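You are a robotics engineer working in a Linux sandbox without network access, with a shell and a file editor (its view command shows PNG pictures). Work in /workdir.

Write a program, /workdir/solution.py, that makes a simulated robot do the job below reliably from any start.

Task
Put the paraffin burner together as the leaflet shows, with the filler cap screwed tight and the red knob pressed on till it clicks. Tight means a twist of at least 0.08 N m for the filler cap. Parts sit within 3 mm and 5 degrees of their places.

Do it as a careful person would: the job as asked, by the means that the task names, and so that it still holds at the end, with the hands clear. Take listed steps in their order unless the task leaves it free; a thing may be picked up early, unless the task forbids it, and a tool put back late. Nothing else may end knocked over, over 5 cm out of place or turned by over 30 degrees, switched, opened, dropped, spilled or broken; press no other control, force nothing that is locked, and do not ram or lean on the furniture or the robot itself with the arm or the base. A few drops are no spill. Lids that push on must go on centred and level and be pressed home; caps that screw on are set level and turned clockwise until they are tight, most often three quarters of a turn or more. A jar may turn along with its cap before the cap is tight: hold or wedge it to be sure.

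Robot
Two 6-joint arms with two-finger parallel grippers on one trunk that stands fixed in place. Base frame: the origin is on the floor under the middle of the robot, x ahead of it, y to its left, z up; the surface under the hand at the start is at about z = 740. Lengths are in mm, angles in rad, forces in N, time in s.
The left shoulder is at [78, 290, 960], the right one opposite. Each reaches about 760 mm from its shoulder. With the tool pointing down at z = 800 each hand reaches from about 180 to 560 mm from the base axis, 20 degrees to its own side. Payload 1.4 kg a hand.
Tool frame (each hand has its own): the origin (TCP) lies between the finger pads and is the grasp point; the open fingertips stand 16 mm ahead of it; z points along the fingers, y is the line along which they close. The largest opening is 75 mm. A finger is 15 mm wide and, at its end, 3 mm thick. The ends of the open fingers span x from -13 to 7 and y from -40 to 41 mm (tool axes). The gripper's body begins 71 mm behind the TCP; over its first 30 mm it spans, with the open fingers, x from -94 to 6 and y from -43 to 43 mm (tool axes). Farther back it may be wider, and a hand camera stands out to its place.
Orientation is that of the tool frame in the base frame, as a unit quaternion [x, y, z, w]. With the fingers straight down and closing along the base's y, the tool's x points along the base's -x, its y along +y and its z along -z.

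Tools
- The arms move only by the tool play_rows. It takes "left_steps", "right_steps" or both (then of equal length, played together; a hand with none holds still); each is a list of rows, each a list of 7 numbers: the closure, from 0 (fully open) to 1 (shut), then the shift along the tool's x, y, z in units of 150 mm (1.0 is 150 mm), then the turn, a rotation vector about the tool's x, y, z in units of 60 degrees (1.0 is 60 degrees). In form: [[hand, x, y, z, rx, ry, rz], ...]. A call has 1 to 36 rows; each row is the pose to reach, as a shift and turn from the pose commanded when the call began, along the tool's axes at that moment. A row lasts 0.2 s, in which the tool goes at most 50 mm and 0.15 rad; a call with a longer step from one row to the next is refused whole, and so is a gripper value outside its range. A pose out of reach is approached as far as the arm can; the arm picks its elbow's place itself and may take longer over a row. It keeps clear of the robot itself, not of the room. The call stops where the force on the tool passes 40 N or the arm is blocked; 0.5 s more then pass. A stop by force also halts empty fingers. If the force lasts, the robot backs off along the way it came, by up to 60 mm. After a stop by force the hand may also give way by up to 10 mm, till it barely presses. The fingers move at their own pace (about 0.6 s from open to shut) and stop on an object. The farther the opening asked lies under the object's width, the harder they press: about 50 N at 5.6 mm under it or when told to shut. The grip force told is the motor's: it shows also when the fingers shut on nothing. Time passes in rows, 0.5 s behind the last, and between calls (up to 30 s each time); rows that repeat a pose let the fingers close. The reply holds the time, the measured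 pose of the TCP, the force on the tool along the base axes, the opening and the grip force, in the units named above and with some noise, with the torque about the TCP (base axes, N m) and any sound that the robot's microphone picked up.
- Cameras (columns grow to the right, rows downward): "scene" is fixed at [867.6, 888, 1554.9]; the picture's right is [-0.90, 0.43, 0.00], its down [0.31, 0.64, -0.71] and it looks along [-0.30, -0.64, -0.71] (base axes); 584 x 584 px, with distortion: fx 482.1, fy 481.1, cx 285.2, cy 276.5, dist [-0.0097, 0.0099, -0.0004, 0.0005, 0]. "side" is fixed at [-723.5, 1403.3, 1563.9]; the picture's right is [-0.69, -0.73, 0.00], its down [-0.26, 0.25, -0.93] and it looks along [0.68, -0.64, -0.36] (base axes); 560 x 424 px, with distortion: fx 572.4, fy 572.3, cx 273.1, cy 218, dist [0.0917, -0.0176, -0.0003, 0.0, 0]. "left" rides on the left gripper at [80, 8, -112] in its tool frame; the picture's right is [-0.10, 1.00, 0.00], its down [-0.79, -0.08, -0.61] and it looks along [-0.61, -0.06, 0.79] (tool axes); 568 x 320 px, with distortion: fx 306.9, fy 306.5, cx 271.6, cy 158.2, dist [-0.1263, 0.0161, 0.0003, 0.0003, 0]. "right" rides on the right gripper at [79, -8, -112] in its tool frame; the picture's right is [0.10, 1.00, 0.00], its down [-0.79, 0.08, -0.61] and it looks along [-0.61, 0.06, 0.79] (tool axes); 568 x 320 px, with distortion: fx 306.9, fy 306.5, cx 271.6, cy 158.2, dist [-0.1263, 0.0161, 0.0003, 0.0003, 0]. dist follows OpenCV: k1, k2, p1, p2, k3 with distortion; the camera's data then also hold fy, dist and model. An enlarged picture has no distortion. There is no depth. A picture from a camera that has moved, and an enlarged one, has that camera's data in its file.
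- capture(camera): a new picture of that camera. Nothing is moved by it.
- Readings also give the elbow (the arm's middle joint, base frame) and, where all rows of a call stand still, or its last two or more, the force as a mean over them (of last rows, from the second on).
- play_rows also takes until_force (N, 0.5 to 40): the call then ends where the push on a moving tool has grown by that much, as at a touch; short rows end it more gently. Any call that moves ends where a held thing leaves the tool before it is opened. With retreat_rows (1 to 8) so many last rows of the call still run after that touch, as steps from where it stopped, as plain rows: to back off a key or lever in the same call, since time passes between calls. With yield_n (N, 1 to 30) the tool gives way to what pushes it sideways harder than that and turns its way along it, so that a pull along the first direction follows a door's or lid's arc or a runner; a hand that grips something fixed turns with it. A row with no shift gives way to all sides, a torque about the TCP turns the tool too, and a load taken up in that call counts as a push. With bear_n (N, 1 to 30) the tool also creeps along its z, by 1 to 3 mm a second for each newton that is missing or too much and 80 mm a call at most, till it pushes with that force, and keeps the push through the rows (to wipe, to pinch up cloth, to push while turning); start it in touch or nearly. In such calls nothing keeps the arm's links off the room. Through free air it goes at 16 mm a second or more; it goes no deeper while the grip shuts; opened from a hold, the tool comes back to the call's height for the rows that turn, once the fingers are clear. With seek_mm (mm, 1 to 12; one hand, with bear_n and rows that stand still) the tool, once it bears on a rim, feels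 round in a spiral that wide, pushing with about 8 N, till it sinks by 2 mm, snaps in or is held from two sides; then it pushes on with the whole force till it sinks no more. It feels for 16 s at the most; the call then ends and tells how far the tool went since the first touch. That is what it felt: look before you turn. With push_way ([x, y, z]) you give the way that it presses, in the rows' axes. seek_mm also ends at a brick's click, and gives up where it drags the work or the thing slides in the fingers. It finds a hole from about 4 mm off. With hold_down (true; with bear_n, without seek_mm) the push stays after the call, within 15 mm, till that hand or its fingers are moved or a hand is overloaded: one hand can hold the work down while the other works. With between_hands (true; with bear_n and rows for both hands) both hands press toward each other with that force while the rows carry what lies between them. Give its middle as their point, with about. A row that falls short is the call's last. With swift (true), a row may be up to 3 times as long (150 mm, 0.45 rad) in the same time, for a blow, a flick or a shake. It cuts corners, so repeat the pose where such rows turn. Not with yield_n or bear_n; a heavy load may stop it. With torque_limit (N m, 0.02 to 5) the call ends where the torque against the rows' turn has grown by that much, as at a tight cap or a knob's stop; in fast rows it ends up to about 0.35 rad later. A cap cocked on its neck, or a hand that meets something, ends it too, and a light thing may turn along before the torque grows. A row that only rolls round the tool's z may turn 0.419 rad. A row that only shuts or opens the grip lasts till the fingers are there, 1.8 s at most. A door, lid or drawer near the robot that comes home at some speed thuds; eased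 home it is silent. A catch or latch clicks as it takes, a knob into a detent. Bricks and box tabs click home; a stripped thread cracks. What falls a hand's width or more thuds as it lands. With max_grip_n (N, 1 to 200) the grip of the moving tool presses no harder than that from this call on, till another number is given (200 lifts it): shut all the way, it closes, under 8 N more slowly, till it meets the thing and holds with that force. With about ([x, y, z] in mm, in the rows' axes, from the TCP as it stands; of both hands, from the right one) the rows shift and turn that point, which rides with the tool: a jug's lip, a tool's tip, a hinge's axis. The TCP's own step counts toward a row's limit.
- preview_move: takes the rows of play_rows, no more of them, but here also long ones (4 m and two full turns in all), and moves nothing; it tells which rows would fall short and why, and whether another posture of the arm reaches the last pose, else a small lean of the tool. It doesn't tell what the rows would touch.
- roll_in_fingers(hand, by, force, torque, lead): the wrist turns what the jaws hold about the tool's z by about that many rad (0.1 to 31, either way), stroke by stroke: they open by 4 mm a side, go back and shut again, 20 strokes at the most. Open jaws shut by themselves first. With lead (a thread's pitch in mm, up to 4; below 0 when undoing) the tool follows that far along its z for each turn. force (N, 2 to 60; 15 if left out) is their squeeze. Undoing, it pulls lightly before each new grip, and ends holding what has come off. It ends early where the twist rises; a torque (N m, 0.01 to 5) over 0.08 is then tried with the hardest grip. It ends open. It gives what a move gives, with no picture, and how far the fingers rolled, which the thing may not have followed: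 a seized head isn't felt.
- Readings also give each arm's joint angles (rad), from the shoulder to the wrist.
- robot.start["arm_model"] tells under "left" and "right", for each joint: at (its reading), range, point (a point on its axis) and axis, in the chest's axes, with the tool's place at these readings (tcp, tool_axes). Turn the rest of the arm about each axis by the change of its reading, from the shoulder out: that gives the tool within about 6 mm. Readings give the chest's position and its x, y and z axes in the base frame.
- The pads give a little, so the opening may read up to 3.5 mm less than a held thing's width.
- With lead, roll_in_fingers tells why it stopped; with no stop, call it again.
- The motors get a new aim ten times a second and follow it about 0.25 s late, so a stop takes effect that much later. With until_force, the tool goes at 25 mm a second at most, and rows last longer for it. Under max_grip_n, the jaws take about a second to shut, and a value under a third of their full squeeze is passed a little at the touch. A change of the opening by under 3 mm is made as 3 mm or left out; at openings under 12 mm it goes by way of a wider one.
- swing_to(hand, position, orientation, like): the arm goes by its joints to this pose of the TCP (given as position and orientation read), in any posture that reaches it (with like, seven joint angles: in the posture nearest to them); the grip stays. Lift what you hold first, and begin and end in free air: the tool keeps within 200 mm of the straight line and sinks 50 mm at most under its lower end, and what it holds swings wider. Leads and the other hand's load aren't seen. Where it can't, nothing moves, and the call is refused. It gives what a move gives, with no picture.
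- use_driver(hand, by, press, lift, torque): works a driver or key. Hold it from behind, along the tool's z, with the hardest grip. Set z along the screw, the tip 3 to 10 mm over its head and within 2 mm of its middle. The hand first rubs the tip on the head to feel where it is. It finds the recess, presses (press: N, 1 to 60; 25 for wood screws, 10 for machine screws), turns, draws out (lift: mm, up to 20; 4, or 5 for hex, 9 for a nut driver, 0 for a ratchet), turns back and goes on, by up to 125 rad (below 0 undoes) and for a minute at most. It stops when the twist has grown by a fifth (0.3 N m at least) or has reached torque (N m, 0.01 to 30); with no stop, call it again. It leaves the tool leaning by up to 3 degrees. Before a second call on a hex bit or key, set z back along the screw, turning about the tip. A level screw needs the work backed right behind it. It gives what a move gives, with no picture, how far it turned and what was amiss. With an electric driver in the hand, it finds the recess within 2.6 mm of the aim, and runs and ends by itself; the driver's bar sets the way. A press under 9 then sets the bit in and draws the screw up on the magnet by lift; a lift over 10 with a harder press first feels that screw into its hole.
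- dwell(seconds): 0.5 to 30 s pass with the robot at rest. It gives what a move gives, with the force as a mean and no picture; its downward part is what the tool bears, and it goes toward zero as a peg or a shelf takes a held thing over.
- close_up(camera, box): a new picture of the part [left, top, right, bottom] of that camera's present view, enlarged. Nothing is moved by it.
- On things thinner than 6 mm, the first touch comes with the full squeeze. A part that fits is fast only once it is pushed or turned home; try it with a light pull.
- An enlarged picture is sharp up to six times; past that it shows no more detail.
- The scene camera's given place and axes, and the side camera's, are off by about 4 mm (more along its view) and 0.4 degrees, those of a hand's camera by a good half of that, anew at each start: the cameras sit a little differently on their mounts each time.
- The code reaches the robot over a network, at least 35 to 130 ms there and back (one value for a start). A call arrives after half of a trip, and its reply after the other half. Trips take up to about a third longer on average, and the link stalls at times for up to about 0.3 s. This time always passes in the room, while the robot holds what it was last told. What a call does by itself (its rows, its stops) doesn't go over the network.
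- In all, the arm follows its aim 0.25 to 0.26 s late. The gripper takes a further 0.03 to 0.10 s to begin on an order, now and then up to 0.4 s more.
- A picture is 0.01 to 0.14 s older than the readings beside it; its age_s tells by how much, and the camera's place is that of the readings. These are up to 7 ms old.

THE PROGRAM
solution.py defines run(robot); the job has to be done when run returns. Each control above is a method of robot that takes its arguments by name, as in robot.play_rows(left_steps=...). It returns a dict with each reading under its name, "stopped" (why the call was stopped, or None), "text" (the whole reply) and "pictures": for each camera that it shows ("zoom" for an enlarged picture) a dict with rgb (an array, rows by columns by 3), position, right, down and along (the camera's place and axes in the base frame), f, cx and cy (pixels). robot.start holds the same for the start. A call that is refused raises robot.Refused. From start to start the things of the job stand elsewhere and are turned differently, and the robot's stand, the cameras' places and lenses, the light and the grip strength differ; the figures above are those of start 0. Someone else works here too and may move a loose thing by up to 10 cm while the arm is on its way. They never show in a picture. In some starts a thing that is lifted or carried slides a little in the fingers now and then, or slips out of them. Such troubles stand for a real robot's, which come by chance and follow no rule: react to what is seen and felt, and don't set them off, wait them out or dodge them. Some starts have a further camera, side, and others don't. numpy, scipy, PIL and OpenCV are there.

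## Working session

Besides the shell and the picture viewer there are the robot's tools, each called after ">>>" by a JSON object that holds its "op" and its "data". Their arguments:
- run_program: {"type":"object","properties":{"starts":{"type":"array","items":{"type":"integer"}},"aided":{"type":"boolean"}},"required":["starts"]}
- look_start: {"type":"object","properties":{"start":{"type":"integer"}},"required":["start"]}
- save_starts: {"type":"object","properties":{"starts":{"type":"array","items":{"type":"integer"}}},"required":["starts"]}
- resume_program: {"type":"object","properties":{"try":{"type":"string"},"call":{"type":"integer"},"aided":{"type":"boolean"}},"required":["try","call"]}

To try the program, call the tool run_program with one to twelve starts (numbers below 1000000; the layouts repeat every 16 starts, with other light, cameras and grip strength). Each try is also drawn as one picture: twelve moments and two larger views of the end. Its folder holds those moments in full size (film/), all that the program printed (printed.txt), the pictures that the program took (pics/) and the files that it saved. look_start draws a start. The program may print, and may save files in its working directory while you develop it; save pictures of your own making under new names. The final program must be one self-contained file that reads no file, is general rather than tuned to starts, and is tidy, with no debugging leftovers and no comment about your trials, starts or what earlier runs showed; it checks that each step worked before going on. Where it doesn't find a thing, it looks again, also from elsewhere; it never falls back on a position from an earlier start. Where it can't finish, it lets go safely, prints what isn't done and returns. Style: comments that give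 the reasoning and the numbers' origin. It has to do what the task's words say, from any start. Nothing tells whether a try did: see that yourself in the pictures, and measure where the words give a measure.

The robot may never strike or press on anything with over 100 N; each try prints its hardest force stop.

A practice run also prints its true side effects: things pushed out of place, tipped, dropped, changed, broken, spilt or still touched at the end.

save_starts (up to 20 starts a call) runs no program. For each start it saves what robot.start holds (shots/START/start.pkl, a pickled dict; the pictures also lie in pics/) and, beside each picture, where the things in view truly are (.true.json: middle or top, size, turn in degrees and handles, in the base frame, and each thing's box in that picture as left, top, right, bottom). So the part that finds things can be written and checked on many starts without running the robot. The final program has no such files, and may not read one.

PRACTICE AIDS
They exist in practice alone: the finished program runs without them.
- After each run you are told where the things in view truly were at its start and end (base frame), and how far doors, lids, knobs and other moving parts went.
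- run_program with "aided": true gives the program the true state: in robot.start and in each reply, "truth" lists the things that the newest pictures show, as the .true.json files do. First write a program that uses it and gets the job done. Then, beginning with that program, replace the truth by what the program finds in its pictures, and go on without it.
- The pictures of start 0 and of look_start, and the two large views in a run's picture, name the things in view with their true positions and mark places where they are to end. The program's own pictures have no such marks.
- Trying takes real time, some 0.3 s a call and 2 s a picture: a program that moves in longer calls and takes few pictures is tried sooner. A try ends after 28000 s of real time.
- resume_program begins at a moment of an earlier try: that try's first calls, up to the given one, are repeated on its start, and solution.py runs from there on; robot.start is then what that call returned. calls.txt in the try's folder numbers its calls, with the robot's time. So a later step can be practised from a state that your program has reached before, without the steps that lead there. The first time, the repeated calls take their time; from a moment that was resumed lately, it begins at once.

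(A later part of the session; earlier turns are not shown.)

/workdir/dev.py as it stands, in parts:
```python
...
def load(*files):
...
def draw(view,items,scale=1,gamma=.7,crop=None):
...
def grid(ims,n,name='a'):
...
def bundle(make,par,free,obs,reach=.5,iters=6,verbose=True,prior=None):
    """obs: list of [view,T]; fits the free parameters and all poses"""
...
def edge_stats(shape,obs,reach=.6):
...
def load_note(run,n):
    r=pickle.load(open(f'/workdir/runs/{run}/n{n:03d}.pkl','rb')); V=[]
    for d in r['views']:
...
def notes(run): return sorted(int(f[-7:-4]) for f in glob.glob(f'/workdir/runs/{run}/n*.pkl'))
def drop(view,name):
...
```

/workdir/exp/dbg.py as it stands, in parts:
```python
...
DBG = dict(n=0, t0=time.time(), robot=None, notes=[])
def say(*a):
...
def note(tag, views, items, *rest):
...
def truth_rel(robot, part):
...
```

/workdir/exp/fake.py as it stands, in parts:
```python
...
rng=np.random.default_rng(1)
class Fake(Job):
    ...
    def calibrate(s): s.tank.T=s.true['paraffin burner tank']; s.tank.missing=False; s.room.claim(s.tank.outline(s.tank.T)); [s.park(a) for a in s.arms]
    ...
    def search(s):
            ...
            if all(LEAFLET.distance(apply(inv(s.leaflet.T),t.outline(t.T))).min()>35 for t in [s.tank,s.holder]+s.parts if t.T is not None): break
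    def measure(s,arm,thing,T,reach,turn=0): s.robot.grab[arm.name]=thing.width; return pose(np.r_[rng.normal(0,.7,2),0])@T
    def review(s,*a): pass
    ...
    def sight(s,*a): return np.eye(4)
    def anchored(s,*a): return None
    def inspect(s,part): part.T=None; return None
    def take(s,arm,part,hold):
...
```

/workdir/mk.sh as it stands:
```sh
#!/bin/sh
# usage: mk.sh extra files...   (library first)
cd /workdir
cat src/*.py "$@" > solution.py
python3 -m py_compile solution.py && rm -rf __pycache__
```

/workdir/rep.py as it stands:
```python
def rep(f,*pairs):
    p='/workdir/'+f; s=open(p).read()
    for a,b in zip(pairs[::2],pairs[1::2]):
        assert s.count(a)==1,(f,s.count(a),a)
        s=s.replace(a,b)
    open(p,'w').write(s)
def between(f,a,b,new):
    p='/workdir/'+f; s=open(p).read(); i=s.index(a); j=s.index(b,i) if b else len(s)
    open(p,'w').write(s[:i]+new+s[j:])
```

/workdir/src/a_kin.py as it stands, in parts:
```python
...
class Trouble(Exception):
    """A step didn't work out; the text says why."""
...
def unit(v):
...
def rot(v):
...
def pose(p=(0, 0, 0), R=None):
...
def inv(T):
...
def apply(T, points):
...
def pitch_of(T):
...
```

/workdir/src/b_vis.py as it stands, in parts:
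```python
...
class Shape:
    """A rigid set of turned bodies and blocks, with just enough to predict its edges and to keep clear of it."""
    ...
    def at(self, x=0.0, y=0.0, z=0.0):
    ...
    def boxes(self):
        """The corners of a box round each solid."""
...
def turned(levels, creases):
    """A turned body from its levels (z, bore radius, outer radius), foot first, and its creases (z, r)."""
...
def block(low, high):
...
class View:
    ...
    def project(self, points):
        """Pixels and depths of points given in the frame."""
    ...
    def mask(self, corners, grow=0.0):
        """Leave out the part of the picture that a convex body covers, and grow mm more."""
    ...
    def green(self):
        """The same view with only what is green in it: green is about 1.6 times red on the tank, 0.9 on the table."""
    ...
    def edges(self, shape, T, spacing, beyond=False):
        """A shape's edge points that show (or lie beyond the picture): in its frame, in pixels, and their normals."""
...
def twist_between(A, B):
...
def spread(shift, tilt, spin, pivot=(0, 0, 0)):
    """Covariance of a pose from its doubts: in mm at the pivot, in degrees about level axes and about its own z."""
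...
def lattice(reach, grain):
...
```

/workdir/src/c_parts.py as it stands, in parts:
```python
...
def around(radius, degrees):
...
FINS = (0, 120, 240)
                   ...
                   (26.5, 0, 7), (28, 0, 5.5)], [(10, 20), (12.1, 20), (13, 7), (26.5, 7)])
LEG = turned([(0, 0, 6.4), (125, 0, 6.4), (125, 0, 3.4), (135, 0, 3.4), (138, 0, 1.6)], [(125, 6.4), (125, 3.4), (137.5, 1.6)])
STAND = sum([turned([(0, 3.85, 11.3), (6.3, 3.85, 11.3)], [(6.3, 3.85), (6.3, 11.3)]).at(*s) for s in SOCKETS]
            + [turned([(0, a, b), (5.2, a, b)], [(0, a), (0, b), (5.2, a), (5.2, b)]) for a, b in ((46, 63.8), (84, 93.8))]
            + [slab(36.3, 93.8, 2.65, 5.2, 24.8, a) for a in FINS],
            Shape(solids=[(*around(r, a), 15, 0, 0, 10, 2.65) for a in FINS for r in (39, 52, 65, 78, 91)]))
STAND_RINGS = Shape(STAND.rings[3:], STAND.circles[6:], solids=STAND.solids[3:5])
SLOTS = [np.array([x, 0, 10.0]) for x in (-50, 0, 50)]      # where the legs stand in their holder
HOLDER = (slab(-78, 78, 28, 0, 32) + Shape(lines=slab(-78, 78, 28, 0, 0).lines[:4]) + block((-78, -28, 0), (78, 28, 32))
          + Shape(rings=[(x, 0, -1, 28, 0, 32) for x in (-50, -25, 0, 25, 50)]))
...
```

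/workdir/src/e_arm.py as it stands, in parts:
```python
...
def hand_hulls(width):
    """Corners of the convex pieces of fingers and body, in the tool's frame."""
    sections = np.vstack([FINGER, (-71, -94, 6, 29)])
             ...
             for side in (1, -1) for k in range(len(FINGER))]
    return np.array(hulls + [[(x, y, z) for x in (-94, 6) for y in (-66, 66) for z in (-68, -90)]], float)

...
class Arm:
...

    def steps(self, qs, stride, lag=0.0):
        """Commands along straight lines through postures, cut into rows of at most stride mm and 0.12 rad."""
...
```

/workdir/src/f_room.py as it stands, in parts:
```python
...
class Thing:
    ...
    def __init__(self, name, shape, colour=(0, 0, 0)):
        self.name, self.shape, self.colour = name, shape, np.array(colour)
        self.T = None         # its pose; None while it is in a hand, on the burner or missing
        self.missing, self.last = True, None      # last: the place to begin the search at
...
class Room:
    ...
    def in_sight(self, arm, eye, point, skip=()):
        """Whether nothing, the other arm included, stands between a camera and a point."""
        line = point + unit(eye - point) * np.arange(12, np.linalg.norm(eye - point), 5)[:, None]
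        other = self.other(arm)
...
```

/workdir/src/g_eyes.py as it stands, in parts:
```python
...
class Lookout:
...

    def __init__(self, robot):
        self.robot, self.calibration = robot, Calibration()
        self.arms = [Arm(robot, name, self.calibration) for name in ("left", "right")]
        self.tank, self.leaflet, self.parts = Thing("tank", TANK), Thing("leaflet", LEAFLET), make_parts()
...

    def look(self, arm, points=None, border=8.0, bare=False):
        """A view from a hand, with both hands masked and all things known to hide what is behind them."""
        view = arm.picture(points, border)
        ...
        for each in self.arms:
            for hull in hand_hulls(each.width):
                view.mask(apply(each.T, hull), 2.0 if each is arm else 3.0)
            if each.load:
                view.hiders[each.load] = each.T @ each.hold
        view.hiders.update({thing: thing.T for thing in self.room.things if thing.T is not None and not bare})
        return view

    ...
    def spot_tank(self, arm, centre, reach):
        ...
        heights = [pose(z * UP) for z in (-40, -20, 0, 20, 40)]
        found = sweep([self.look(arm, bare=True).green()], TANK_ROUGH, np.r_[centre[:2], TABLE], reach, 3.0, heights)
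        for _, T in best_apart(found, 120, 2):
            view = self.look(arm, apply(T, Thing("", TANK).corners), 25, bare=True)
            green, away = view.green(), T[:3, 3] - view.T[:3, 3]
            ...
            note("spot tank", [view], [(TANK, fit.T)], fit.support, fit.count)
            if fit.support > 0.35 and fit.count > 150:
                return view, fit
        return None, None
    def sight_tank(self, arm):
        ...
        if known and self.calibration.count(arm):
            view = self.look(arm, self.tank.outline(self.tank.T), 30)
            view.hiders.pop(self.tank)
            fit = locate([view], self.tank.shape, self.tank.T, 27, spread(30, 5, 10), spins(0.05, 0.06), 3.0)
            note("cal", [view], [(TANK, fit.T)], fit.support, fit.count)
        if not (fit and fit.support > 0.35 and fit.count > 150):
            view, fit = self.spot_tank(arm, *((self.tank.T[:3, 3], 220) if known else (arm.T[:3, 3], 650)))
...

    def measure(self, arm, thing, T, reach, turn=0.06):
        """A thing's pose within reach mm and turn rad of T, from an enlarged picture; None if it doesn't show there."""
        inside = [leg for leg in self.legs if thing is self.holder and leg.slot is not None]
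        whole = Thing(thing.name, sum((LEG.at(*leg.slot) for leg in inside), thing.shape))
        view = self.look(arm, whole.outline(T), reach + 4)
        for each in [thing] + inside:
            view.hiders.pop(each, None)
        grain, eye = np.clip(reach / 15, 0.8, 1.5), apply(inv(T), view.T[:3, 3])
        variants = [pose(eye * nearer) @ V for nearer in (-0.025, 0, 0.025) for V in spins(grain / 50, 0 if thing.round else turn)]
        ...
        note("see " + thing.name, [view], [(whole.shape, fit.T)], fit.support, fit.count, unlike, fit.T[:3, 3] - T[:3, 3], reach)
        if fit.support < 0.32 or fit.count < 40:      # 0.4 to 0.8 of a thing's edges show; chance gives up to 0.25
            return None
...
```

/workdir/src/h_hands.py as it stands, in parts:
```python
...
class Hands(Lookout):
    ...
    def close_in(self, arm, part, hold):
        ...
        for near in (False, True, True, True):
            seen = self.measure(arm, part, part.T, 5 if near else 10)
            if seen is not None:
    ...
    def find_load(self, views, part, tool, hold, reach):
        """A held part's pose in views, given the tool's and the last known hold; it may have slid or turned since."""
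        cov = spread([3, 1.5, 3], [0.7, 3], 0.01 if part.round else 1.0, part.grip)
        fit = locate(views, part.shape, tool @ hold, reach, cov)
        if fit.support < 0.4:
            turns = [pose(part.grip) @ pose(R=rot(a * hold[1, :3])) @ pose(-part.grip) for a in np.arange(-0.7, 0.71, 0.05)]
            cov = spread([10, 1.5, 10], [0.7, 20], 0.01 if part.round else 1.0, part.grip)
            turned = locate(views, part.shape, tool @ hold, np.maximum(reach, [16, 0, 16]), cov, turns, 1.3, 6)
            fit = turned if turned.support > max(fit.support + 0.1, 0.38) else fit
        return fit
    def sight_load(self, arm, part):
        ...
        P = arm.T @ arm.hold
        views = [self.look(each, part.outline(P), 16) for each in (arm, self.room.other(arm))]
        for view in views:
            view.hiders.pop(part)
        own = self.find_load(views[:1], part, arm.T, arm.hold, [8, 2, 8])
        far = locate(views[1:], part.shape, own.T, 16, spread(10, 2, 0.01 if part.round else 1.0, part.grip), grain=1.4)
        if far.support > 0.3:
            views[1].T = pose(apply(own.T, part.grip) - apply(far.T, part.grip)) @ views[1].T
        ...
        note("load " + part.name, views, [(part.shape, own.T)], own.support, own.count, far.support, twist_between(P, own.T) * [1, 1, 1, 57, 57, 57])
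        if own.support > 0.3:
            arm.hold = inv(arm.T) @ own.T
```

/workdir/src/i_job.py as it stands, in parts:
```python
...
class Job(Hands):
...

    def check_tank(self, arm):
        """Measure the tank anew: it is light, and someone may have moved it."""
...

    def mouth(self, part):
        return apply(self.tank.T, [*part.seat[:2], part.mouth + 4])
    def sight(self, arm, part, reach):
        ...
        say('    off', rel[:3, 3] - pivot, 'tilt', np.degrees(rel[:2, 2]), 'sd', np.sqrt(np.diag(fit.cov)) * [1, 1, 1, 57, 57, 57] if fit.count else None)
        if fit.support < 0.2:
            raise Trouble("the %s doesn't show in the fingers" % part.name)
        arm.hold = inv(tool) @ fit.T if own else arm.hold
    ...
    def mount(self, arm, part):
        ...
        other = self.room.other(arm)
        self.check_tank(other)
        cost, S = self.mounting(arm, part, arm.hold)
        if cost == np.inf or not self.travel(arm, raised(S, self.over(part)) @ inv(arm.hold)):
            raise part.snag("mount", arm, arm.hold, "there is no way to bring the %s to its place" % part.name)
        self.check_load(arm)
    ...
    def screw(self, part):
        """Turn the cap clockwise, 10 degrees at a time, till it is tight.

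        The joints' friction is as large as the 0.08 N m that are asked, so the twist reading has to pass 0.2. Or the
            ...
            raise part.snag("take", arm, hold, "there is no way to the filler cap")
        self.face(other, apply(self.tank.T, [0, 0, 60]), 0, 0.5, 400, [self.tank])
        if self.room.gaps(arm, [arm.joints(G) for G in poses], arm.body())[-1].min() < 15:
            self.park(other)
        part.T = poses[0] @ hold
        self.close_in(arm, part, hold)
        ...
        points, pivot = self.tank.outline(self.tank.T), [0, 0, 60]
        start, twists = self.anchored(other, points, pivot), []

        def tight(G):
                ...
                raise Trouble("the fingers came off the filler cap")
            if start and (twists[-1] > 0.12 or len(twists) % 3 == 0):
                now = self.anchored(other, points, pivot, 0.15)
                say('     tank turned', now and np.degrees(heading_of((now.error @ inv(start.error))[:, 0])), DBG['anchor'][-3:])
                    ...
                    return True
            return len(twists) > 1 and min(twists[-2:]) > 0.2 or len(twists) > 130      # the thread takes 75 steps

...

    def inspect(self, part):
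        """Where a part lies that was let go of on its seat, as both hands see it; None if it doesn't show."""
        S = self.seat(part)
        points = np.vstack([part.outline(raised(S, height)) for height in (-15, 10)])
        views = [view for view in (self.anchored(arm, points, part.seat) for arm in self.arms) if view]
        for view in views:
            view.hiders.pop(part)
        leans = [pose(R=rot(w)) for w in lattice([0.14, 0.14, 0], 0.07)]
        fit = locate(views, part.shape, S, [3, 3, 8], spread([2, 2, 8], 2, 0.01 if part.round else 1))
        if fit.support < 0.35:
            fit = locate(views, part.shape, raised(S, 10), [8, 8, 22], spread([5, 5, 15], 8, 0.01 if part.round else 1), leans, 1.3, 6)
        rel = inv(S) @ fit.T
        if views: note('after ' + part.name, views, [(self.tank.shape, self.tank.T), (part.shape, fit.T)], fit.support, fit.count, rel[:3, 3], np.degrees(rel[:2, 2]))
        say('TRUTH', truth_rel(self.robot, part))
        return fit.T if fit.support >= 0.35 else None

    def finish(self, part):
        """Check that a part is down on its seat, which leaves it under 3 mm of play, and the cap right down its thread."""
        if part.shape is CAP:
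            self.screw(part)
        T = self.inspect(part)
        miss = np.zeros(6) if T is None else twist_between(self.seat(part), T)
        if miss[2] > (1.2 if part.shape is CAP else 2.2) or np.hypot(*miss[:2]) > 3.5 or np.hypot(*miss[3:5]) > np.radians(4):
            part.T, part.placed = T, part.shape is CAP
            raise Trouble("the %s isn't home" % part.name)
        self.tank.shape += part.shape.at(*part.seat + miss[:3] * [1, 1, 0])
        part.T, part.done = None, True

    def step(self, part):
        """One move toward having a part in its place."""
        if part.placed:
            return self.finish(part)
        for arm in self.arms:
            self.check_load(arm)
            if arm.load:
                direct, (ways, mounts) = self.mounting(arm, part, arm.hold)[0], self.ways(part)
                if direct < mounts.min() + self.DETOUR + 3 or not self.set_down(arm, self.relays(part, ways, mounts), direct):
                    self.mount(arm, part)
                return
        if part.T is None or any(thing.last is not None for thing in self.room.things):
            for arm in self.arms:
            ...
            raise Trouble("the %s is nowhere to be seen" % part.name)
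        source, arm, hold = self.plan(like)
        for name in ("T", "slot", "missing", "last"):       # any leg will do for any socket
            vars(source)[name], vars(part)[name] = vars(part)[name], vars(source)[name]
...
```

View /workdir/v/a.png

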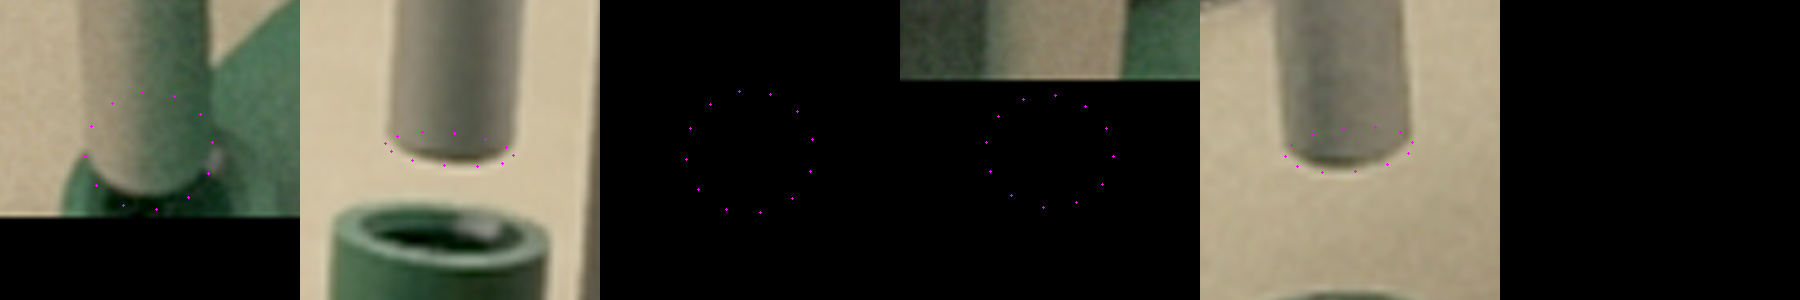

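```bash
cd /workdir && cat > /tmp/lg2.py <<'EOF'
import sys; sys.path.insert(0,'/workdir')
from dev import *
obs=[]
for run in ('019_start97','019_start99','019_start101','019_start105'):
    for n in notes(run):
        r=pickle.load(open(f'/workdir/runs/{run}/n{n:03d}.pkl','rb'))
        if r['tag']=='sight leg':
            tag,V,items,rest=load_note(run,n)
            if (inv(items[0][1])@items[1][1])[2,3]>80:
                for v in V: obs.append([drop(v,'leg'),items[-1][1],spread(1,.5,.01),items[-1][1]])
print(len(obs))
def make(p): return turned([(0,0,p['rf']),(p['h'],0,p['r']),(125,0,p['r']),(125,0,3.4),(135,0,3.4),(138,0,1.6)],[(p['h'],p['r']),(125,p['r']),(125,3.4),(137.5,1.6)])
par=bundle(make,dict(rf=5.2,h=1.2,r=6.4),['h'],obs[::2],reach=1.2,iters=4)
par=bundle(make,par,['h','r'],obs[::2],reach=.6,iters=3)
edge_stats(make(par),obs[::2])
EOF
OMP_NUM_THREADS=1 python3 /tmp/lg2.py
```

```text
110
support 0.671 {'h': 0.51}
support 0.62 {'h': 0.36, 'r': 6.4}
0 [0.   0.   0.36 6.4 ] 343 w 0.65  mean -0.01 rms 0.27
1 [  0.    0.  125.    6.4] 252 w 0.54  mean 0.02 rms 0.47
2 [  0.    0.  125.    3.4] 253 w 0.49  mean -0.05 rms 0.43
3 [  0.    0.  137.5   1.6] 413 w 0.65  mean 0.09 rms 0.28
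4 [  0.     0.     6.4    0.86 124.5 ] 2426 w 0.91  mean -0.00 rms 0.22
6 [  0.    0.    3.4 125.5 134.5] 23 w 0.74  mean -0.15 rms 0.15
```

```bash
cd /workdir && cat > /tmp/st2.py <<'EOF'
import sys; sys.path.insert(0,'/workdir')
from dev import *
rows=[]
for run,n in (('019_start99',174),('019_start101',149),('019_start97',178)):
    tag,V,items,rest=load_note(run,n); v=V[0]; T=items[-1][1]; print(rest[:2])
    a=np.radians(np.arange(0,360,.25)); r=np.arange(100,40,-.25)
    P=np.stack([r[:,None]*np.cos(a),r[:,None]*np.sin(a),5.2+0*r[:,None]*a],-1)
    uv=v.project(apply(T,P))[0].astype(np.float32)
    rows.append((255*(cv2.remap(v.rgb,uv,None,cv2.INTER_CUBIC)[:,:,::-1]/255.)**.5).astype(np.uint8))
grid(rows,1)
EOF
python3 /tmp/st2.py
```

```text
(0.45267073383300427, 905)
(0.46247621975007647, 1070)
(0.4639793310028298, 1012)
```

View /workdir/v/a.png

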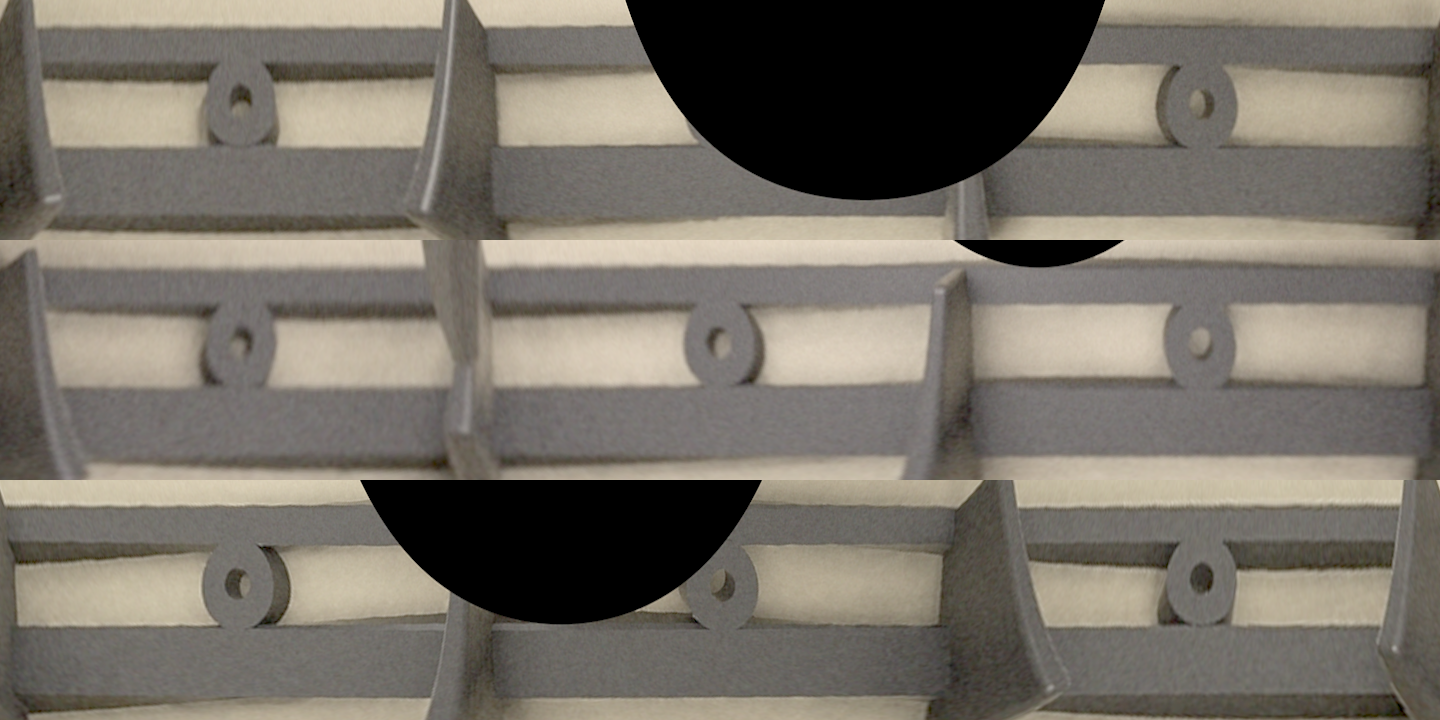

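```bash
cd /workdir && cat > /tmp/st3.py <<'EOF'
import sys; sys.path.insert(0,'/workdir')
from dev import *
obs=[]
for run,ns in (('019_start97',[178,179,190,191,192,194,195,196,200]),('019_start99',[174,175,176,179,180,184]),('019_start101',[149,150,151,153,154,158])):
    for n in ns:
        tag,V,items,rest=load_note(run,n)
        for v in V:
            drop(v,'pot stand'); f=locate([v],STAND,items[-1][1],3,spread(5,2,2)); obs.append([v,f.T])
def make(p):
    return sum([turned([(0, p['hole'], p['boss']), (p['hb'], p['hole'], p['boss'])], [(p['hb'], p['hole']), (p['hb'], p['boss'])]).at(*around(p['R'],a)) for a in (60,180,300)]
            + [turned([(0, p[a], p[b]), (p['h'], p[a], p[b])], [(0, p[a+'0']), (0, p[b+'0']), (p['h'], p[a]), (p['h'], p[b])]) for a, b in ('ab','cd')]
            + [slab(p['f0'], p['f1'], p['fy'], p['h'], p['fz'], a) for a in FINS],Shape())
par=dict(hole=3.85,boss=11.3,hb=6.3,R=74.,a=46.,b=63.8,c=84.,d=93.8,a0=46.,b0=63.8,c0=84.,d0=93.8,h=5.2,f0=36.3,f1=93.8,fy=2.65,fz=24.8)
free=[k for k in par if k!='R']
bundle(make,par,free,obs,reach=.6,iters=1)
bundle(make,par,free,obs,reach=1.0,iters=4)
bundle(make,par,free,obs,reach=.6,iters=4)
print([round(refine([v],make(par),T,T,spread(5,2,2)).support,2) for v,T in obs])
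v,T=obs[6]; grid([draw(v,[(make(par),T)],2.5)[::-1,::-1]],1)
EOF
OMP_NUM_THREADS=1 python3 /tmp/st3.py
```

```text
support 0.398 {'hole': 3.76, 'boss': 11.34, 'hb': 6.27, 'a': 45.97, 'b': 63.8, 'c': 84.0, 'd': 93.78, 'a0': 45.98, 'b0': 63.77, 'c0': 84.0, 'd0': 93.76, 'h': 5.17, 'f0': 36.42, 'f1': 93.62, 'fy': 2.66, 'fz': 24.77}
support 0.43 {'hole': 3.67, 'boss': 11.38, 'hb': 6.22, 'a': 45.91, 'b': 63.81, 'c': 83.99, 'd': 93.72, 'a0': 45.93, 'b0': 63.72, 'c0': 83.95, 'd0': 93.68, 'h': 5.09, 'f0': 36.69, 'f1': 93.06, 'fy': 2.68, 'fz': 24.7}
support 0.417 {'hole': 3.65, 'boss': 11.39, 'hb': 6.19, 'a': 45.91, 'b': 63.81, 'c': 84.04, 'd': 93.7, 'a0': 45.9, 'b0': 63.72, 'c0': 83.92, 'd0': 93.67, 'h': 5.04, 'f0': 36.76, 'f1': 92.75, 'fy': 2.68, 'fz': 24.66}
[0.48, 0.44, 0.5, 0.42, 0.38, 0.38, 0.46, 0.37, 0.47, 0.38, 0.47, 0.47, 0.41, 0.47, 0.51, 0.48, 0.49, 0.26, 0.48, 0.24, 0.47, 0.33, 0.47, 0.43, 0.5, 0.41, 0.34, 0.4, 0.35, 0.38, 0.32]
```

View /workdir/v/a.png

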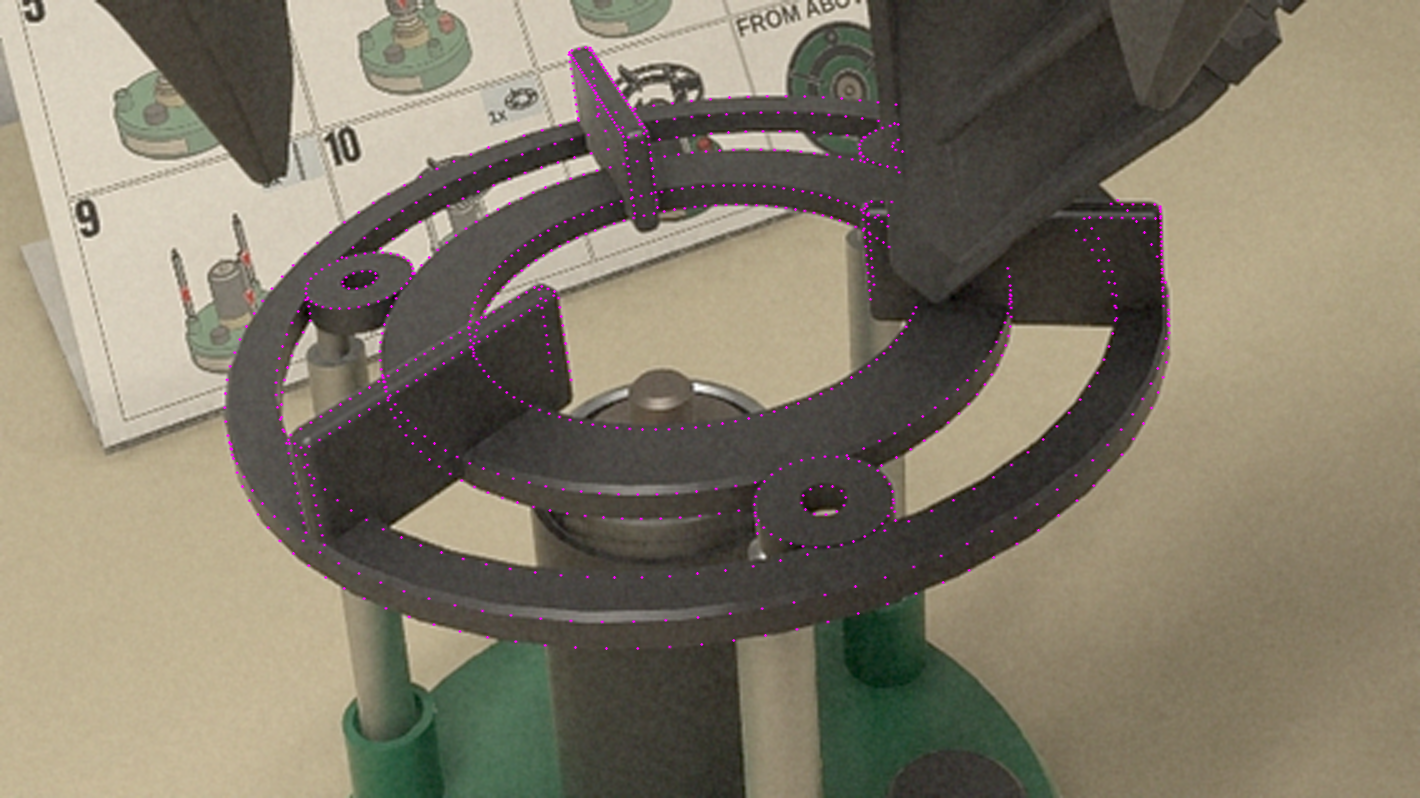

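```bash
cd /workdir && cat > /tmp/ed.py <<'EOF'
import sys; sys.path.insert(0,'/workdir')
from rep import *
between('src/c_parts.py','LEG = turned','SLOTS =','''LEG = turned([(0, 0, 6.4), (125, 0, 6.4), (125, 0, 3.4), (135, 0, 3.4), (138, 0, 1.6)],
             [(0.5, 6.4), (125, 6.4), (125, 3.4), (137.5, 1.6)])
STAND_RINGS = sum((turned([(0, a, b), (5.1, a, b)], [(0, a), (0, b), (5.1, a), (5.1, b)]) for a, b in ((45.9, 63.8), (84, 93.7))),
                  Shape())
STAND = sum([turned([(0, 3.7, 11.4), (6.2, 3.7, 11.4)], [(6.2, 3.7), (6.2, 11.4)]).at(*s) for s in SOCKETS]
            + [slab(36.7, 93.1, 2.7, 5.1, 24.7, a) for a in FINS]
            + [Shape(solids=(*around(r, a), 15, 0, 0, 10, 2.7)) for a in FINS for r in (39, 52, 65, 78, 91)], STAND_RINGS)
''')
rep('src/e_arm.py','''    """Corners of the convex pieces of fingers and body, in the tool's frame."""''','''    """Corners of the convex pieces of fingers, body, wrist and (last) camera, in the tool's frame."""''',
'''    return np.array(hulls + [[(x, y, z) for x in (-94, 6) for y in (-66, 66) for z in (-68, -90)]], float)''',
'''    rest = block((-94, -66, -90), (6, 66, -68)) + block((-80, -36, -205), (-8, 36, -90)) + block((-8, -27, -140), (107, 27, -102))
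    return np.vstack([hulls, rest.boxes()])''')
rep('src/f_room.py','''        self.T = None         # its pose''','''        self.crisp = 0.7 if shape is STAND else 1.0       # the pot stand's creases are rounded, so fewer of them fit closely
        self.T = None         # its pose''',
'''        """Whether nothing, the other arm included, stands between a camera and a point."""
        line = point + unit(eye - point) * np.arange(12,''','''        """Whether nothing, the other arm included, stands between a camera and what is within 35 mm of a point."""
        line = point + unit(eye - point) * np.arange(min(35 / np.hypot(*unit(eye - point)[:2]), 70),''')
rep('src/g_eyes.py','''    def look(self, arm, points=None, border=8.0, bare=False):
        """A view from a hand, with both hands masked and all things known to hide what is behind them."""''',
'''    def look(self, arm, points=None, border=8.0, sought=()):
        """A view from a hand, with both hands masked and all things but those sought known to hide what is behind them."""''',
'''            for hull in hand_hulls(each.width):
                view.mask(apply(each.T, hull), 2.0 if each is arm else 3.0)
            if each.load:
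                view.hiders[each.load] = each.T @ each.hold
        view.hiders.update({thing: thing.T for thing in self.room.things if thing.T is not None and not bare})
''','''            for hull in hand_hulls(each.width)[:-2 if each is arm else None]:
                view.mask(apply(each.T, hull), 2.0 if each is arm else 3.0)
            if each.load and each.load not in sought:
                view.hiders[each.load] = each.T @ each.hold
        view.hiders.update({thing: thing.T for thing in self.room.things if thing.T is not None and thing not in sought})
''',
'self.look(arm, bare=True).green()','self.look(arm, sought=self.room.things).green()',
'25, bare=True)','25, self.room.things)',
'''            if fit.support > 0.35 and fit.count > 150:
                return view, fit''','''            if fit.support > self.TANK_SUPPORT and fit.count > 150:
                return view, fit''',
'''            view = self.look(arm, self.tank.outline(self.tank.T), 30)
            view.hiders.pop(self.tank)
''','''            view = self.look(arm, self.tank.outline(self.tank.T), 30, [self.tank])
''',
'if not (fit and fit.support > 0.35 and fit.count > 150):','if not (fit and fit.support > self.TANK_SUPPORT and fit.count > 150):',
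'''
    def __init__(self, robot):
        self.robot, self.calibration = robot, Calibration()''','''    TANK_SUPPORT = 0.28       # 0.32 to 0.6 of its edges fit where it is, up to 0.22 elsewhere

    def __init__(self, robot):
        self.robot, self.calibration = robot, Calibration()''',
'''    def measure(self, arm, thing, T, reach, turn=0.06):
        """A thing's pose within reach mm and turn rad of T, from an enlarged picture; None if it doesn't show there."""''',
'''    def measure(self, arm, thing, T, reach, turn=0.06, hidden=None):
        """A thing's pose within reach mm and turn rad of T; None if it isn't there, hidden if that place can't be seen."""''',
'''        view = self.look(arm, whole.outline(T), reach + 4)
        for each in [thing] + inside:
            view.hiders.pop(each, None)
''','''        view = self.look(arm, whole.outline(T), reach + 4, [thing] + inside)
        if len(view.edges(whole.shape, T, 2.0)[0]) < 45:
            note("hidden " + thing.name, [view], [(whole.shape, T)])
            return hidden
''',
'fit.support < 0.32 or fit.count < 40:','fit.support < 0.32 * thing.crisp or fit.count < 30:')
rep('src/h_hands.py','seen = self.measure(arm, part, part.T, 5 if near else 10)','seen = self.measure(arm, part, part.T, 5 if near else 10, hidden=part.T)',
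'''        cov = spread([3, 1.5, 3], [0.7, 3], 0.01 if part.round else 1.0, part.grip)
        fit = locate(views, part.shape, tool @ hold, reach, cov)
        if fit.support < 0.4:
            turns = [pose(part.grip) @ pose(R=rot(a * hold[1, :3])) @ pose(-part.grip) for a in np.arange(-0.7, 0.71, 0.05)]''',
'''        cov = spread([3, 1.5, 3], [0.7, 3], 0.01 if part.round else 1.0, part.grip)
        fit = locate(views, part.shape, tool @ hold, reach, cov)
        if fit.support < 0.4 * part.crisp:
            turns = [pose(part.grip) @ pose(R=rot(a * hold[1, :3])) @ pose(-part.grip) for a in np.arange(-0.7, 0.71, 0.035)]''',
'turned.support > max(fit.support + 0.1, 0.38) else fit','turned.support > max(1.25 * fit.support, 0.32 * part.crisp) else fit',
'''        views = [self.look(each, part.outline(P), 16) for each in (arm, self.room.other(arm))]
        for view in views:
            view.hiders.pop(part)
''','''        views = [self.look(each, part.outline(P), 16, [part]) for each in (arm, self.room.other(arm))]
''','if far.support > 0.3:','if far.support > 0.3 * part.crisp:','if own.support > 0.3:','if own.support > 0.3 * part.crisp:')
between('src/i_job.py','    def check_tank','    def mouth','''    def check_tank(self, arm, swing=0.0):
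        """Measure the tank anew: it is light, and someone may have moved it."""
        burner = [self.tank] + [part for part in self.parts if part.placed]
        for each, aside in ((arm, 0), (arm, 0.6), (arm, -0.6), (self.room.other(arm), 0)):
            if self.face(each, apply(self.tank.T, [0, 0, 60]), swing + aside, 0.5, 330, burner) and self.sight_tank(each):
                return
        raise Trouble("the tank doesn't show")

    def anchored(self, arm, points, pivot, turn=0.0, least=60):
        """A view of these points, its camera placed by the tank in it; what the arm reads wrong then drops out."""
        view = self.look(arm, points, 12, [self.tank])
        # On fewer than 450 edge points the fit can be some mm off, so a wider picture helps out.
        scant = len(view.edges(self.tank.shape, self.tank.T, 2.0)[0]) < 450
        views = [view] + ([self.look(arm, self.tank.outline(self.tank.T), 12, [self.tank])] if scant else [])
        fit = locate(views, self.tank.shape, self.tank.T, 12, spread(2.5, 0.3, 0.5 + 57 * turn, pivot), spins(0.03, turn), 1.0)
        DBG['anchor'] = DBG.get('anchor', [])[-3:] + [fit.support, fit.count * (-1 if scant else 1), apply(fit.T, pivot) - apply(self.tank.T, pivot)]
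        if fit.support < 0.25 or fit.count < least * len(views):
            note("no tank", views, [(self.tank.shape, fit.T)], *DBG['anchor'][-3:])
            return None
        view.error = self.tank.T @ inv(fit.T)
        view.T, view.hiders[self.tank] = view.error @ view.T, self.tank.T
        return view

''')
rep('src/i_job.py','if fit.support < 0.2:\n','if fit.support < 0.25 * part.crisp:\n',
'''        self.face(other, apply(self.tank.T, [0, 0, 60]), 0, 0.5, 400, [self.tank])
        if self.room.gaps(arm, [arm.joints(G) for G in poses], arm.body())[-1].min() < 15:
            self.park(other)
''','''        for distance in (400, 520, 640):
            self.face(other, apply(self.tank.T, [0, 0, 60]), 0, 0.5, distance, [self.tank])
            if self.room.gaps(arm, [arm.joints(G) for G in poses], arm.body())[-1].min() > 15:
                break
        else:
            self.park(other)
''',
'''        """Turn the cap clockwise, 10 degrees at a time, till it is tight.
''','''        """Turn the cap clockwise, 10 degrees at a time, till it is tight; tells how many steps that took.
''',
'start, twists = self.anchored(other, points, pivot), []','start, twists = self.anchored(other, points, pivot, least=350), [0.0] * 3',
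'''            if start and (twists[-1] > 0.12 or len(twists) % 3 == 0):
                now = self.anchored(other, points, pivot, 0.15)''','''            if start and np.mean(twists[-2:]) > 0.1:      # running free, it reads about 0.05
                now = self.anchored(other, points, pivot, 0.2, 350)''',
'''            return len(twists) > 1 and min(twists[-2:]) > 0.2 or len(twists) > 130      # the thread takes 75 steps''',
'''            return min(twists[-2:]) > 0.2 or np.mean(twists[-4:]) > 0.2 or len(twists) > 100      # the thread takes 75 steps''',
'''            self.check_tank(other)
            part.T = self.seat(part)
''','''            self.check_tank(other)
            part.T = self.seat(part)
        return len(twists) - 3
''')
between('src/i_job.py','    def inspect','    def step','''    def inspect(self, part):
        """Where a part lies that was let go of on its seat, as both hands see it; None if it doesn't show."""
        S = part.T = self.seat(part)
        points = np.vstack([part.outline(raised(S, height)) for height in (-15, 10)])
        views = [view for view in (self.anchored(arm, points, part.seat) for arm in self.arms) if view]
        for view in views:
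            view.hiders.pop(part)
        leans, spin = [pose(R=rot(w)) for w in lattice([0.14, 0.14, 0], 0.07)], 0.01 if part.round else 1
        fit = locate(views, part.shape, S, [3, 3, 8], spread([2, 2, 8], 2, spin))
        if fit.support < 0.35 * part.crisp:
            askew = locate(views, part.shape, raised(S, 10), [8, 8, 22], spread([5, 5, 15], 8, spin), leans, 1.3, 6)
            fit = askew if askew.support > 1.2 * fit.support else fit
        rel = inv(S) @ fit.T
        if views: note('after ' + part.name, views, [(self.tank.shape, self.tank.T), (part.shape, fit.T)], fit.support, fit.count, rel[:3, 3], np.degrees(rel[:2, 2]), *DBG['anchor'])
        say('TRUTH', truth_rel(self.robot, part))
        return fit.T if fit.support > 0.3 * part.crisp else None

    def finish(self, part):
        """Check that a part is down on its seat, which leaves it under 3 mm of play; a doubt gets a second look.

        A quarter turn of the cap is 0.6 mm. If it stands higher than that, it is tried once more.
        """
        highest = 0.6 if part.shape is CAP and self.screw(part) > 8 else 2.2
        near, far = sorted(self.arms, key=lambda arm: np.linalg.norm(arm.T[:3, 3] - apply(self.seat(part), part.grip)))
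        for looks in ([(near, 0)], [(far, 0.3 * far.chain.side), (near, -0.5 * near.chain.side)]):
            for look in looks:
                self.check_tank(*look)
            T = self.inspect(part)
            miss = np.zeros(6) if T is None else twist_between(self.seat(part), T)
            home = miss[2] < highest and np.hypot(*miss[:2]) < 3.5 and np.hypot(*miss[3:5]) < np.radians(4)
            if home and T is not None:
                break
        if not home:
            part.T, part.placed = T, part.shape is CAP
            raise Trouble("the %s isn't home" % part.name)
        # Only the parts in the middle have more play than the pictures have error.
        self.tank.shape += part.shape.at(*part.seat + miss[:3] * [1, 1, 0] * (not part.seat[:2].any()))
        part.T, part.done = None, True

''')
rep('src/i_job.py','''        source, arm, hold = self.plan(like)
''','''        source, arm, hold = self.plan([part] if part in like and part.slot is None else like)
''')
EOF
python3 /tmp/ed.py && ./mk.sh exp/dbg.py && cat exp/e10.py | head -80
```

```text
def run(robot):
    job = Lookout(robot); arm = job.arms[0]; rec = []; rng = np.random.default_rng(0)
    def log(tag, G):
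        rec.append((tag, arm.T, G))
    arm.sync()
    def wobble(T, amp, n, drop=0, depth=50):
        F = pose(T[:3, 3] - depth * UP)
        return [raised(F @ pose(R=rot(amp * (1 - k / n) * np.array([np.cos(k * np.pi / 2), 0.6 * np.sin(k * np.pi / 2), np.sin(k * np.pi / 2)]))) @ inv(F) @ T, -drop * k / n) for k in range(n + 1)]
    def cmd(Ts): return [arm.chain.tool(arm.joints(T)) for T in Ts]
    for name, D, pitch in (('far', 470, 0.6), ('mid', 380, 0.3)):
        T = pose([60 + D, 300, 985], tool_axes(0, pitch))
        while name == 'far' and arm.joints(T)[2] > 1.05:
            T = pose([2, 0, 0]) @ T
        goal = arm.joints(T)
        arm.go(T, stride=25)
        down = goal - arm.joints(raised(T, 12))
        back = np.where(np.abs(down) > 0.003, np.sign(down), 1.0) * np.array([0.012, 0, 0, 0.012, 0.022, 0.022])
        amp = np.array([0.012, 0.02, -0.02, 0.02, 0.025, 0.025])
        for k in range(9):
            for v in ('wob24', 'wob12', 'joint', 'same', 'big', 'along'):
                pre = [arm.chain.tool(goal + rng.normal(0, 0.015, 6))] * 3
                if v == 'wob24': rows = cmd(wobble(T, 0.02, 24))
                if v == 'wob12': rows = cmd(wobble(T, 0.02, 12))
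                if v == 'big': rows = cmd(wobble(T, 0.035, 32))
                if v == 'along': rows = cmd(wobble(T, 0.025, 32, 6))
                if v == 'joint': rows = [arm.chain.tool(goal + amp * (1 - n / 27) * np.sin(np.pi / 2 * n + np.array([1, 0, 0, 0, 1, 0]) * np.pi / 2)) for n in range(28)]
                if v == 'same': rows = [arm.chain.tool(goal - down * a - back * b) for a, b in ((1, 0), (1.2, 1), (1.2, 1), (1.2, 1), (0.8, 0), (0.5, 0), (0.25, 0), (0.1, 0), (0, 0))]
                arm.play(pre + rows)
                if v == 'along':
                    log(name + ' along end', raised(T, -6)); continue
                log(name + ' ' + v, T)
                arm.play(cmd([raised(T, -z) for z in ((6,) if v == 'wob12' else range(1, 7))])); log(name + ' ' + v + ' end', raised(T, -6))
    pickle.dump(rec, open('rec.pkl', 'wb'))
```

```bash
cd /workdir && python3 - <<'EOF'
from rep import *
rep('src/e_arm.py','of fingers, body, wrist and (last) camera, in',"of fingers, body, wrist and camera, in")
EOF
cat > exp/e11.py <<'EOF'


VARIANTS = dict(A=None, B=(0, (0.5, 1, 2, 4, 7), (4, 5, 6, 7, 8)), C=(1, (0.2, 0.4, 0.8, 1.5, 3), (4, 5.5, 7, 8, 8)), D=(0, (0.5, 0.5, 0.5, 1, 1), (6, 8, 8, 8, 8)))
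def lower2(self, arm, S, error, variant):
    def height():
        rel = inv(S) @ error @ arm.T @ arm.hold
        say('    at', rel[:3, 3], 'tilt', np.degrees(rel[:2, 2]), 'stuck', stuck, 'F', arm.force)
        return rel[2, 3]
    stuck, worst = 0, 0
    z = height()
    while z > 0.5 and stuck < 7:
        step = min(4.5, z + 2) + 3 * (stuck == 1)
        push, circle = 0, []
        if stuck > 1 and variant:
            step, push, R = variant[0], variant[1][stuck - 2], variant[2][stuck - 2]
        T = inv(error) @ raised(S, z - step) @ inv(arm.hold)
        if stuck > 1 and variant:
            circle = [pose([*around(np.interp(k, [0, 20, 32], [1.5, R, 0]), 45 * k), 0]) @ T for k in range(32)]
        elif stuck > 1:
            push, circle = (1, 2, 4, 7, 7)[stuck - 2], [pose([*around(1 + min(stuck, 5), a), 0]) @ T for a in range(0, 720, 45)]
        arm.go(*circle, T, lag=arm.trim + arm.yielding(push), stride=8 if stuck else 3)
        worst += stuck > 1
        before, z = z, height()
        stuck = stuck + 1 if before - z < 1 else max(stuck - (before - z > 0.7 * step), 0)
        if worst > 8: break
    return z, worst

def _run(robot):
    job = Job(robot); rng = np.random.default_rng(int(abs(robot.start['left_position'][0]) * 10))
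    job.calibrate(); job.search()
    for part in (job.legs[0], job.parts[2], job.parts[3]):
        def insert(arm, part, S, error):
            depth = part.mouth - part.seat[2]
            for rep in range(4):
                b, a = (2.0, 3.0, 2.0, 4.0)[rep], rng.uniform(0, 360)
                for name in rng.permutation(list(VARIANTS)):
                    arm.settle(inv(error) @ raised(S, depth + 7) @ inv(arm.hold), 2.0)
                    if name == 'A' or name == 'C': error = job.sight(arm, part, 5)
                    off = pose([*around(b, a), 0]) @ error
                    arm.settle(inv(off) @ raised(S, depth + 4) @ inv(arm.hold), 1.0)
                    z, worst = lower2(job, arm, raised(S, depth - 7), off, VARIANTS[name])
                    say('RESULT', part.name, name, b, int(z < 2), worst, round(np.degrees(pitch_of(arm.T))), round(a))
                    arm.go(arm.T, lag=arm.trim)
                    arm.go(raised(arm.T, 20 - z), lag=arm.trim, stride=5)
            return Job.insert(job, arm, part, S, job.align(arm, part, S))
        job.insert = insert
        for k in range(6):
            try: job.step(part)
            except Trouble as t: say('TROUBLE', t); job.insert = lambda *a: Job.insert(job, *a)
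            if part.done: break
    job.withdraw()
PROFILE = False
EOF
./mk.sh exp/dbg.py exp/e11.py && OMP_NUM_THREADS=1 python3 exp/fake.py 1
```

```text
Traceback (most recent call last):
  File "/workdir/exp/fake.py", line 71, in <module>
    try: job.assemble(); job.withdraw()
         ~~~~~~~~~~~~^^
  File "lib", line 1885, in assemble
  File "lib", line 1870, in step
  File "/workdir/exp/fake.py", line 63, in take
    Job.take(s,arm,part,hold); g=apply(arm.hold,part.grip); arm.hold=pose(g+rng.normal(0,1.5,3)*[1,0,1])@pose(R=rot([0,rng.normal(0,.02),0]))@pose(-g)@arm.hold
    ~~~~~~~~^^^^^^^^^^^^^^^^^
  File "lib", line 1524, in take
  File "lib", line 1489, in close_in
TypeError: Fake.measure() got an unexpected keyword argument 'hidden'
```

```bash
cd /workdir && sed -i 's/def measure(s,arm,thing,T,reach,turn=0)/def measure(s,arm,thing,T,reach,turn=0,hidden=None)/; s/def inspect(s,part): part.T=None; return None/def inspect(s,part): return s.seat(part)/' exp/fake.py && nproc && free -g | head -2 && (for n in 1 3 9 5; do OMP_NUM_THREADS=1 python3 exp/fake.py $n & done; wait)
```

```text
2
               total        used        free      shared  buff/cache   available
Mem:               3           0           3           0           0           3
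Traceback (most recent call last):
  File "/workdir/exp/fake.py", line 71, in <module>
    try: job.assemble(); job.withdraw()
         ~~~~~~~~~~~~^^
  File "lib", line 1885, in assemble
  File "lib", line 1852, in step
  File "lib", line 1832, in finish
  File "lib", line 1781, in screw
TypeError: Fake.anchored() got an unexpected keyword argument 'least'
Traceback (most recent call last):
  File "/workdir/exp/fake.py", line 71, in <module>
    try: job.assemble(); job.withdraw()
         ~~~~~~~~~~~~^^
  File "lib", line 1885, in assemble
  File "lib", line 1852, in step
  File "lib", line 1832, in finish
  File "lib", line 1781, in screw
TypeError: Fake.anchored() got an unexpected keyword argument 'least'
Traceback (most recent call last):
  File "/workdir/exp/fake.py", line 71, in <module>
    try: job.assemble(); job.withdraw()
         ~~~~~~~~~~~~^^
  File "lib", line 1885, in assemble
  File "lib", line 1852, in step
  File "lib", line 1832, in finish
  File "lib", line 1781, in screw
TypeError: Fake.anchored() got an unexpected keyword argument 'least'
Traceback (most recent call last):
  File "/workdir/exp/fake.py", line 71, in <module>
    try: job.assemble(); job.withdraw()
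         ~~~~~~~~~~~~^^
  File "lib", line 1885, in assemble
  File "lib", line 1852, in step
  File "lib", line 1832, in finish
  File "lib", line 1781, in screw
TypeError: Fake.anchored() got an unexpected keyword argument 'least'
```

```bash
cd /workdir && sed -i 's/def anchored(s,\*a)/def anchored(s,*a,**k)/' exp/fake.py && (for n in 1 9; do OMP_NUM_THREADS=1 python3 exp/fake.py $n 2>&1 | tail -4 & done; wait)
```

```text
== layout 1 done cpu 93 s, robot 1297 s  |knob 6.2 l 28 |filler cap 5.3 l 10 screw l0/25 |wick 3.4 l 36 |collar 4.3 l 0 |narrow tube 2.4 l 36 |wide tube 2.0 l 28 |jacket 6.6 r 52 |spreader 15.3 r 52 |leg 8.7 r 10 (direct 11) ->[320. -20.] |leg 0.9 l 10 |leg 3.3 r 44 |leg 4.4 r 52 |pot stand 9.6 l 28
== layout 9 done cpu 93 s, robot 1315 s  |knob 5.1 l 20 |filler cap 5.4 l 10 screw l0/25 |wick 2.3 l 20 |collar 28.6 r 58 (direct inf) ->[380. 220.] |collar 5.7 l 20 |narrow tube 1.3 l 20 |wide tube 2.0 l 28 |jacket 12.9 r 52 (direct 13) ->[380. 70.] |jacket 3.2 l 28 |spreader 9.0 l 28 |leg 2.9 l 36 |leg 3.2 l 36 |leg 4.4 l 52 |pot stand 6.5 l 20
```

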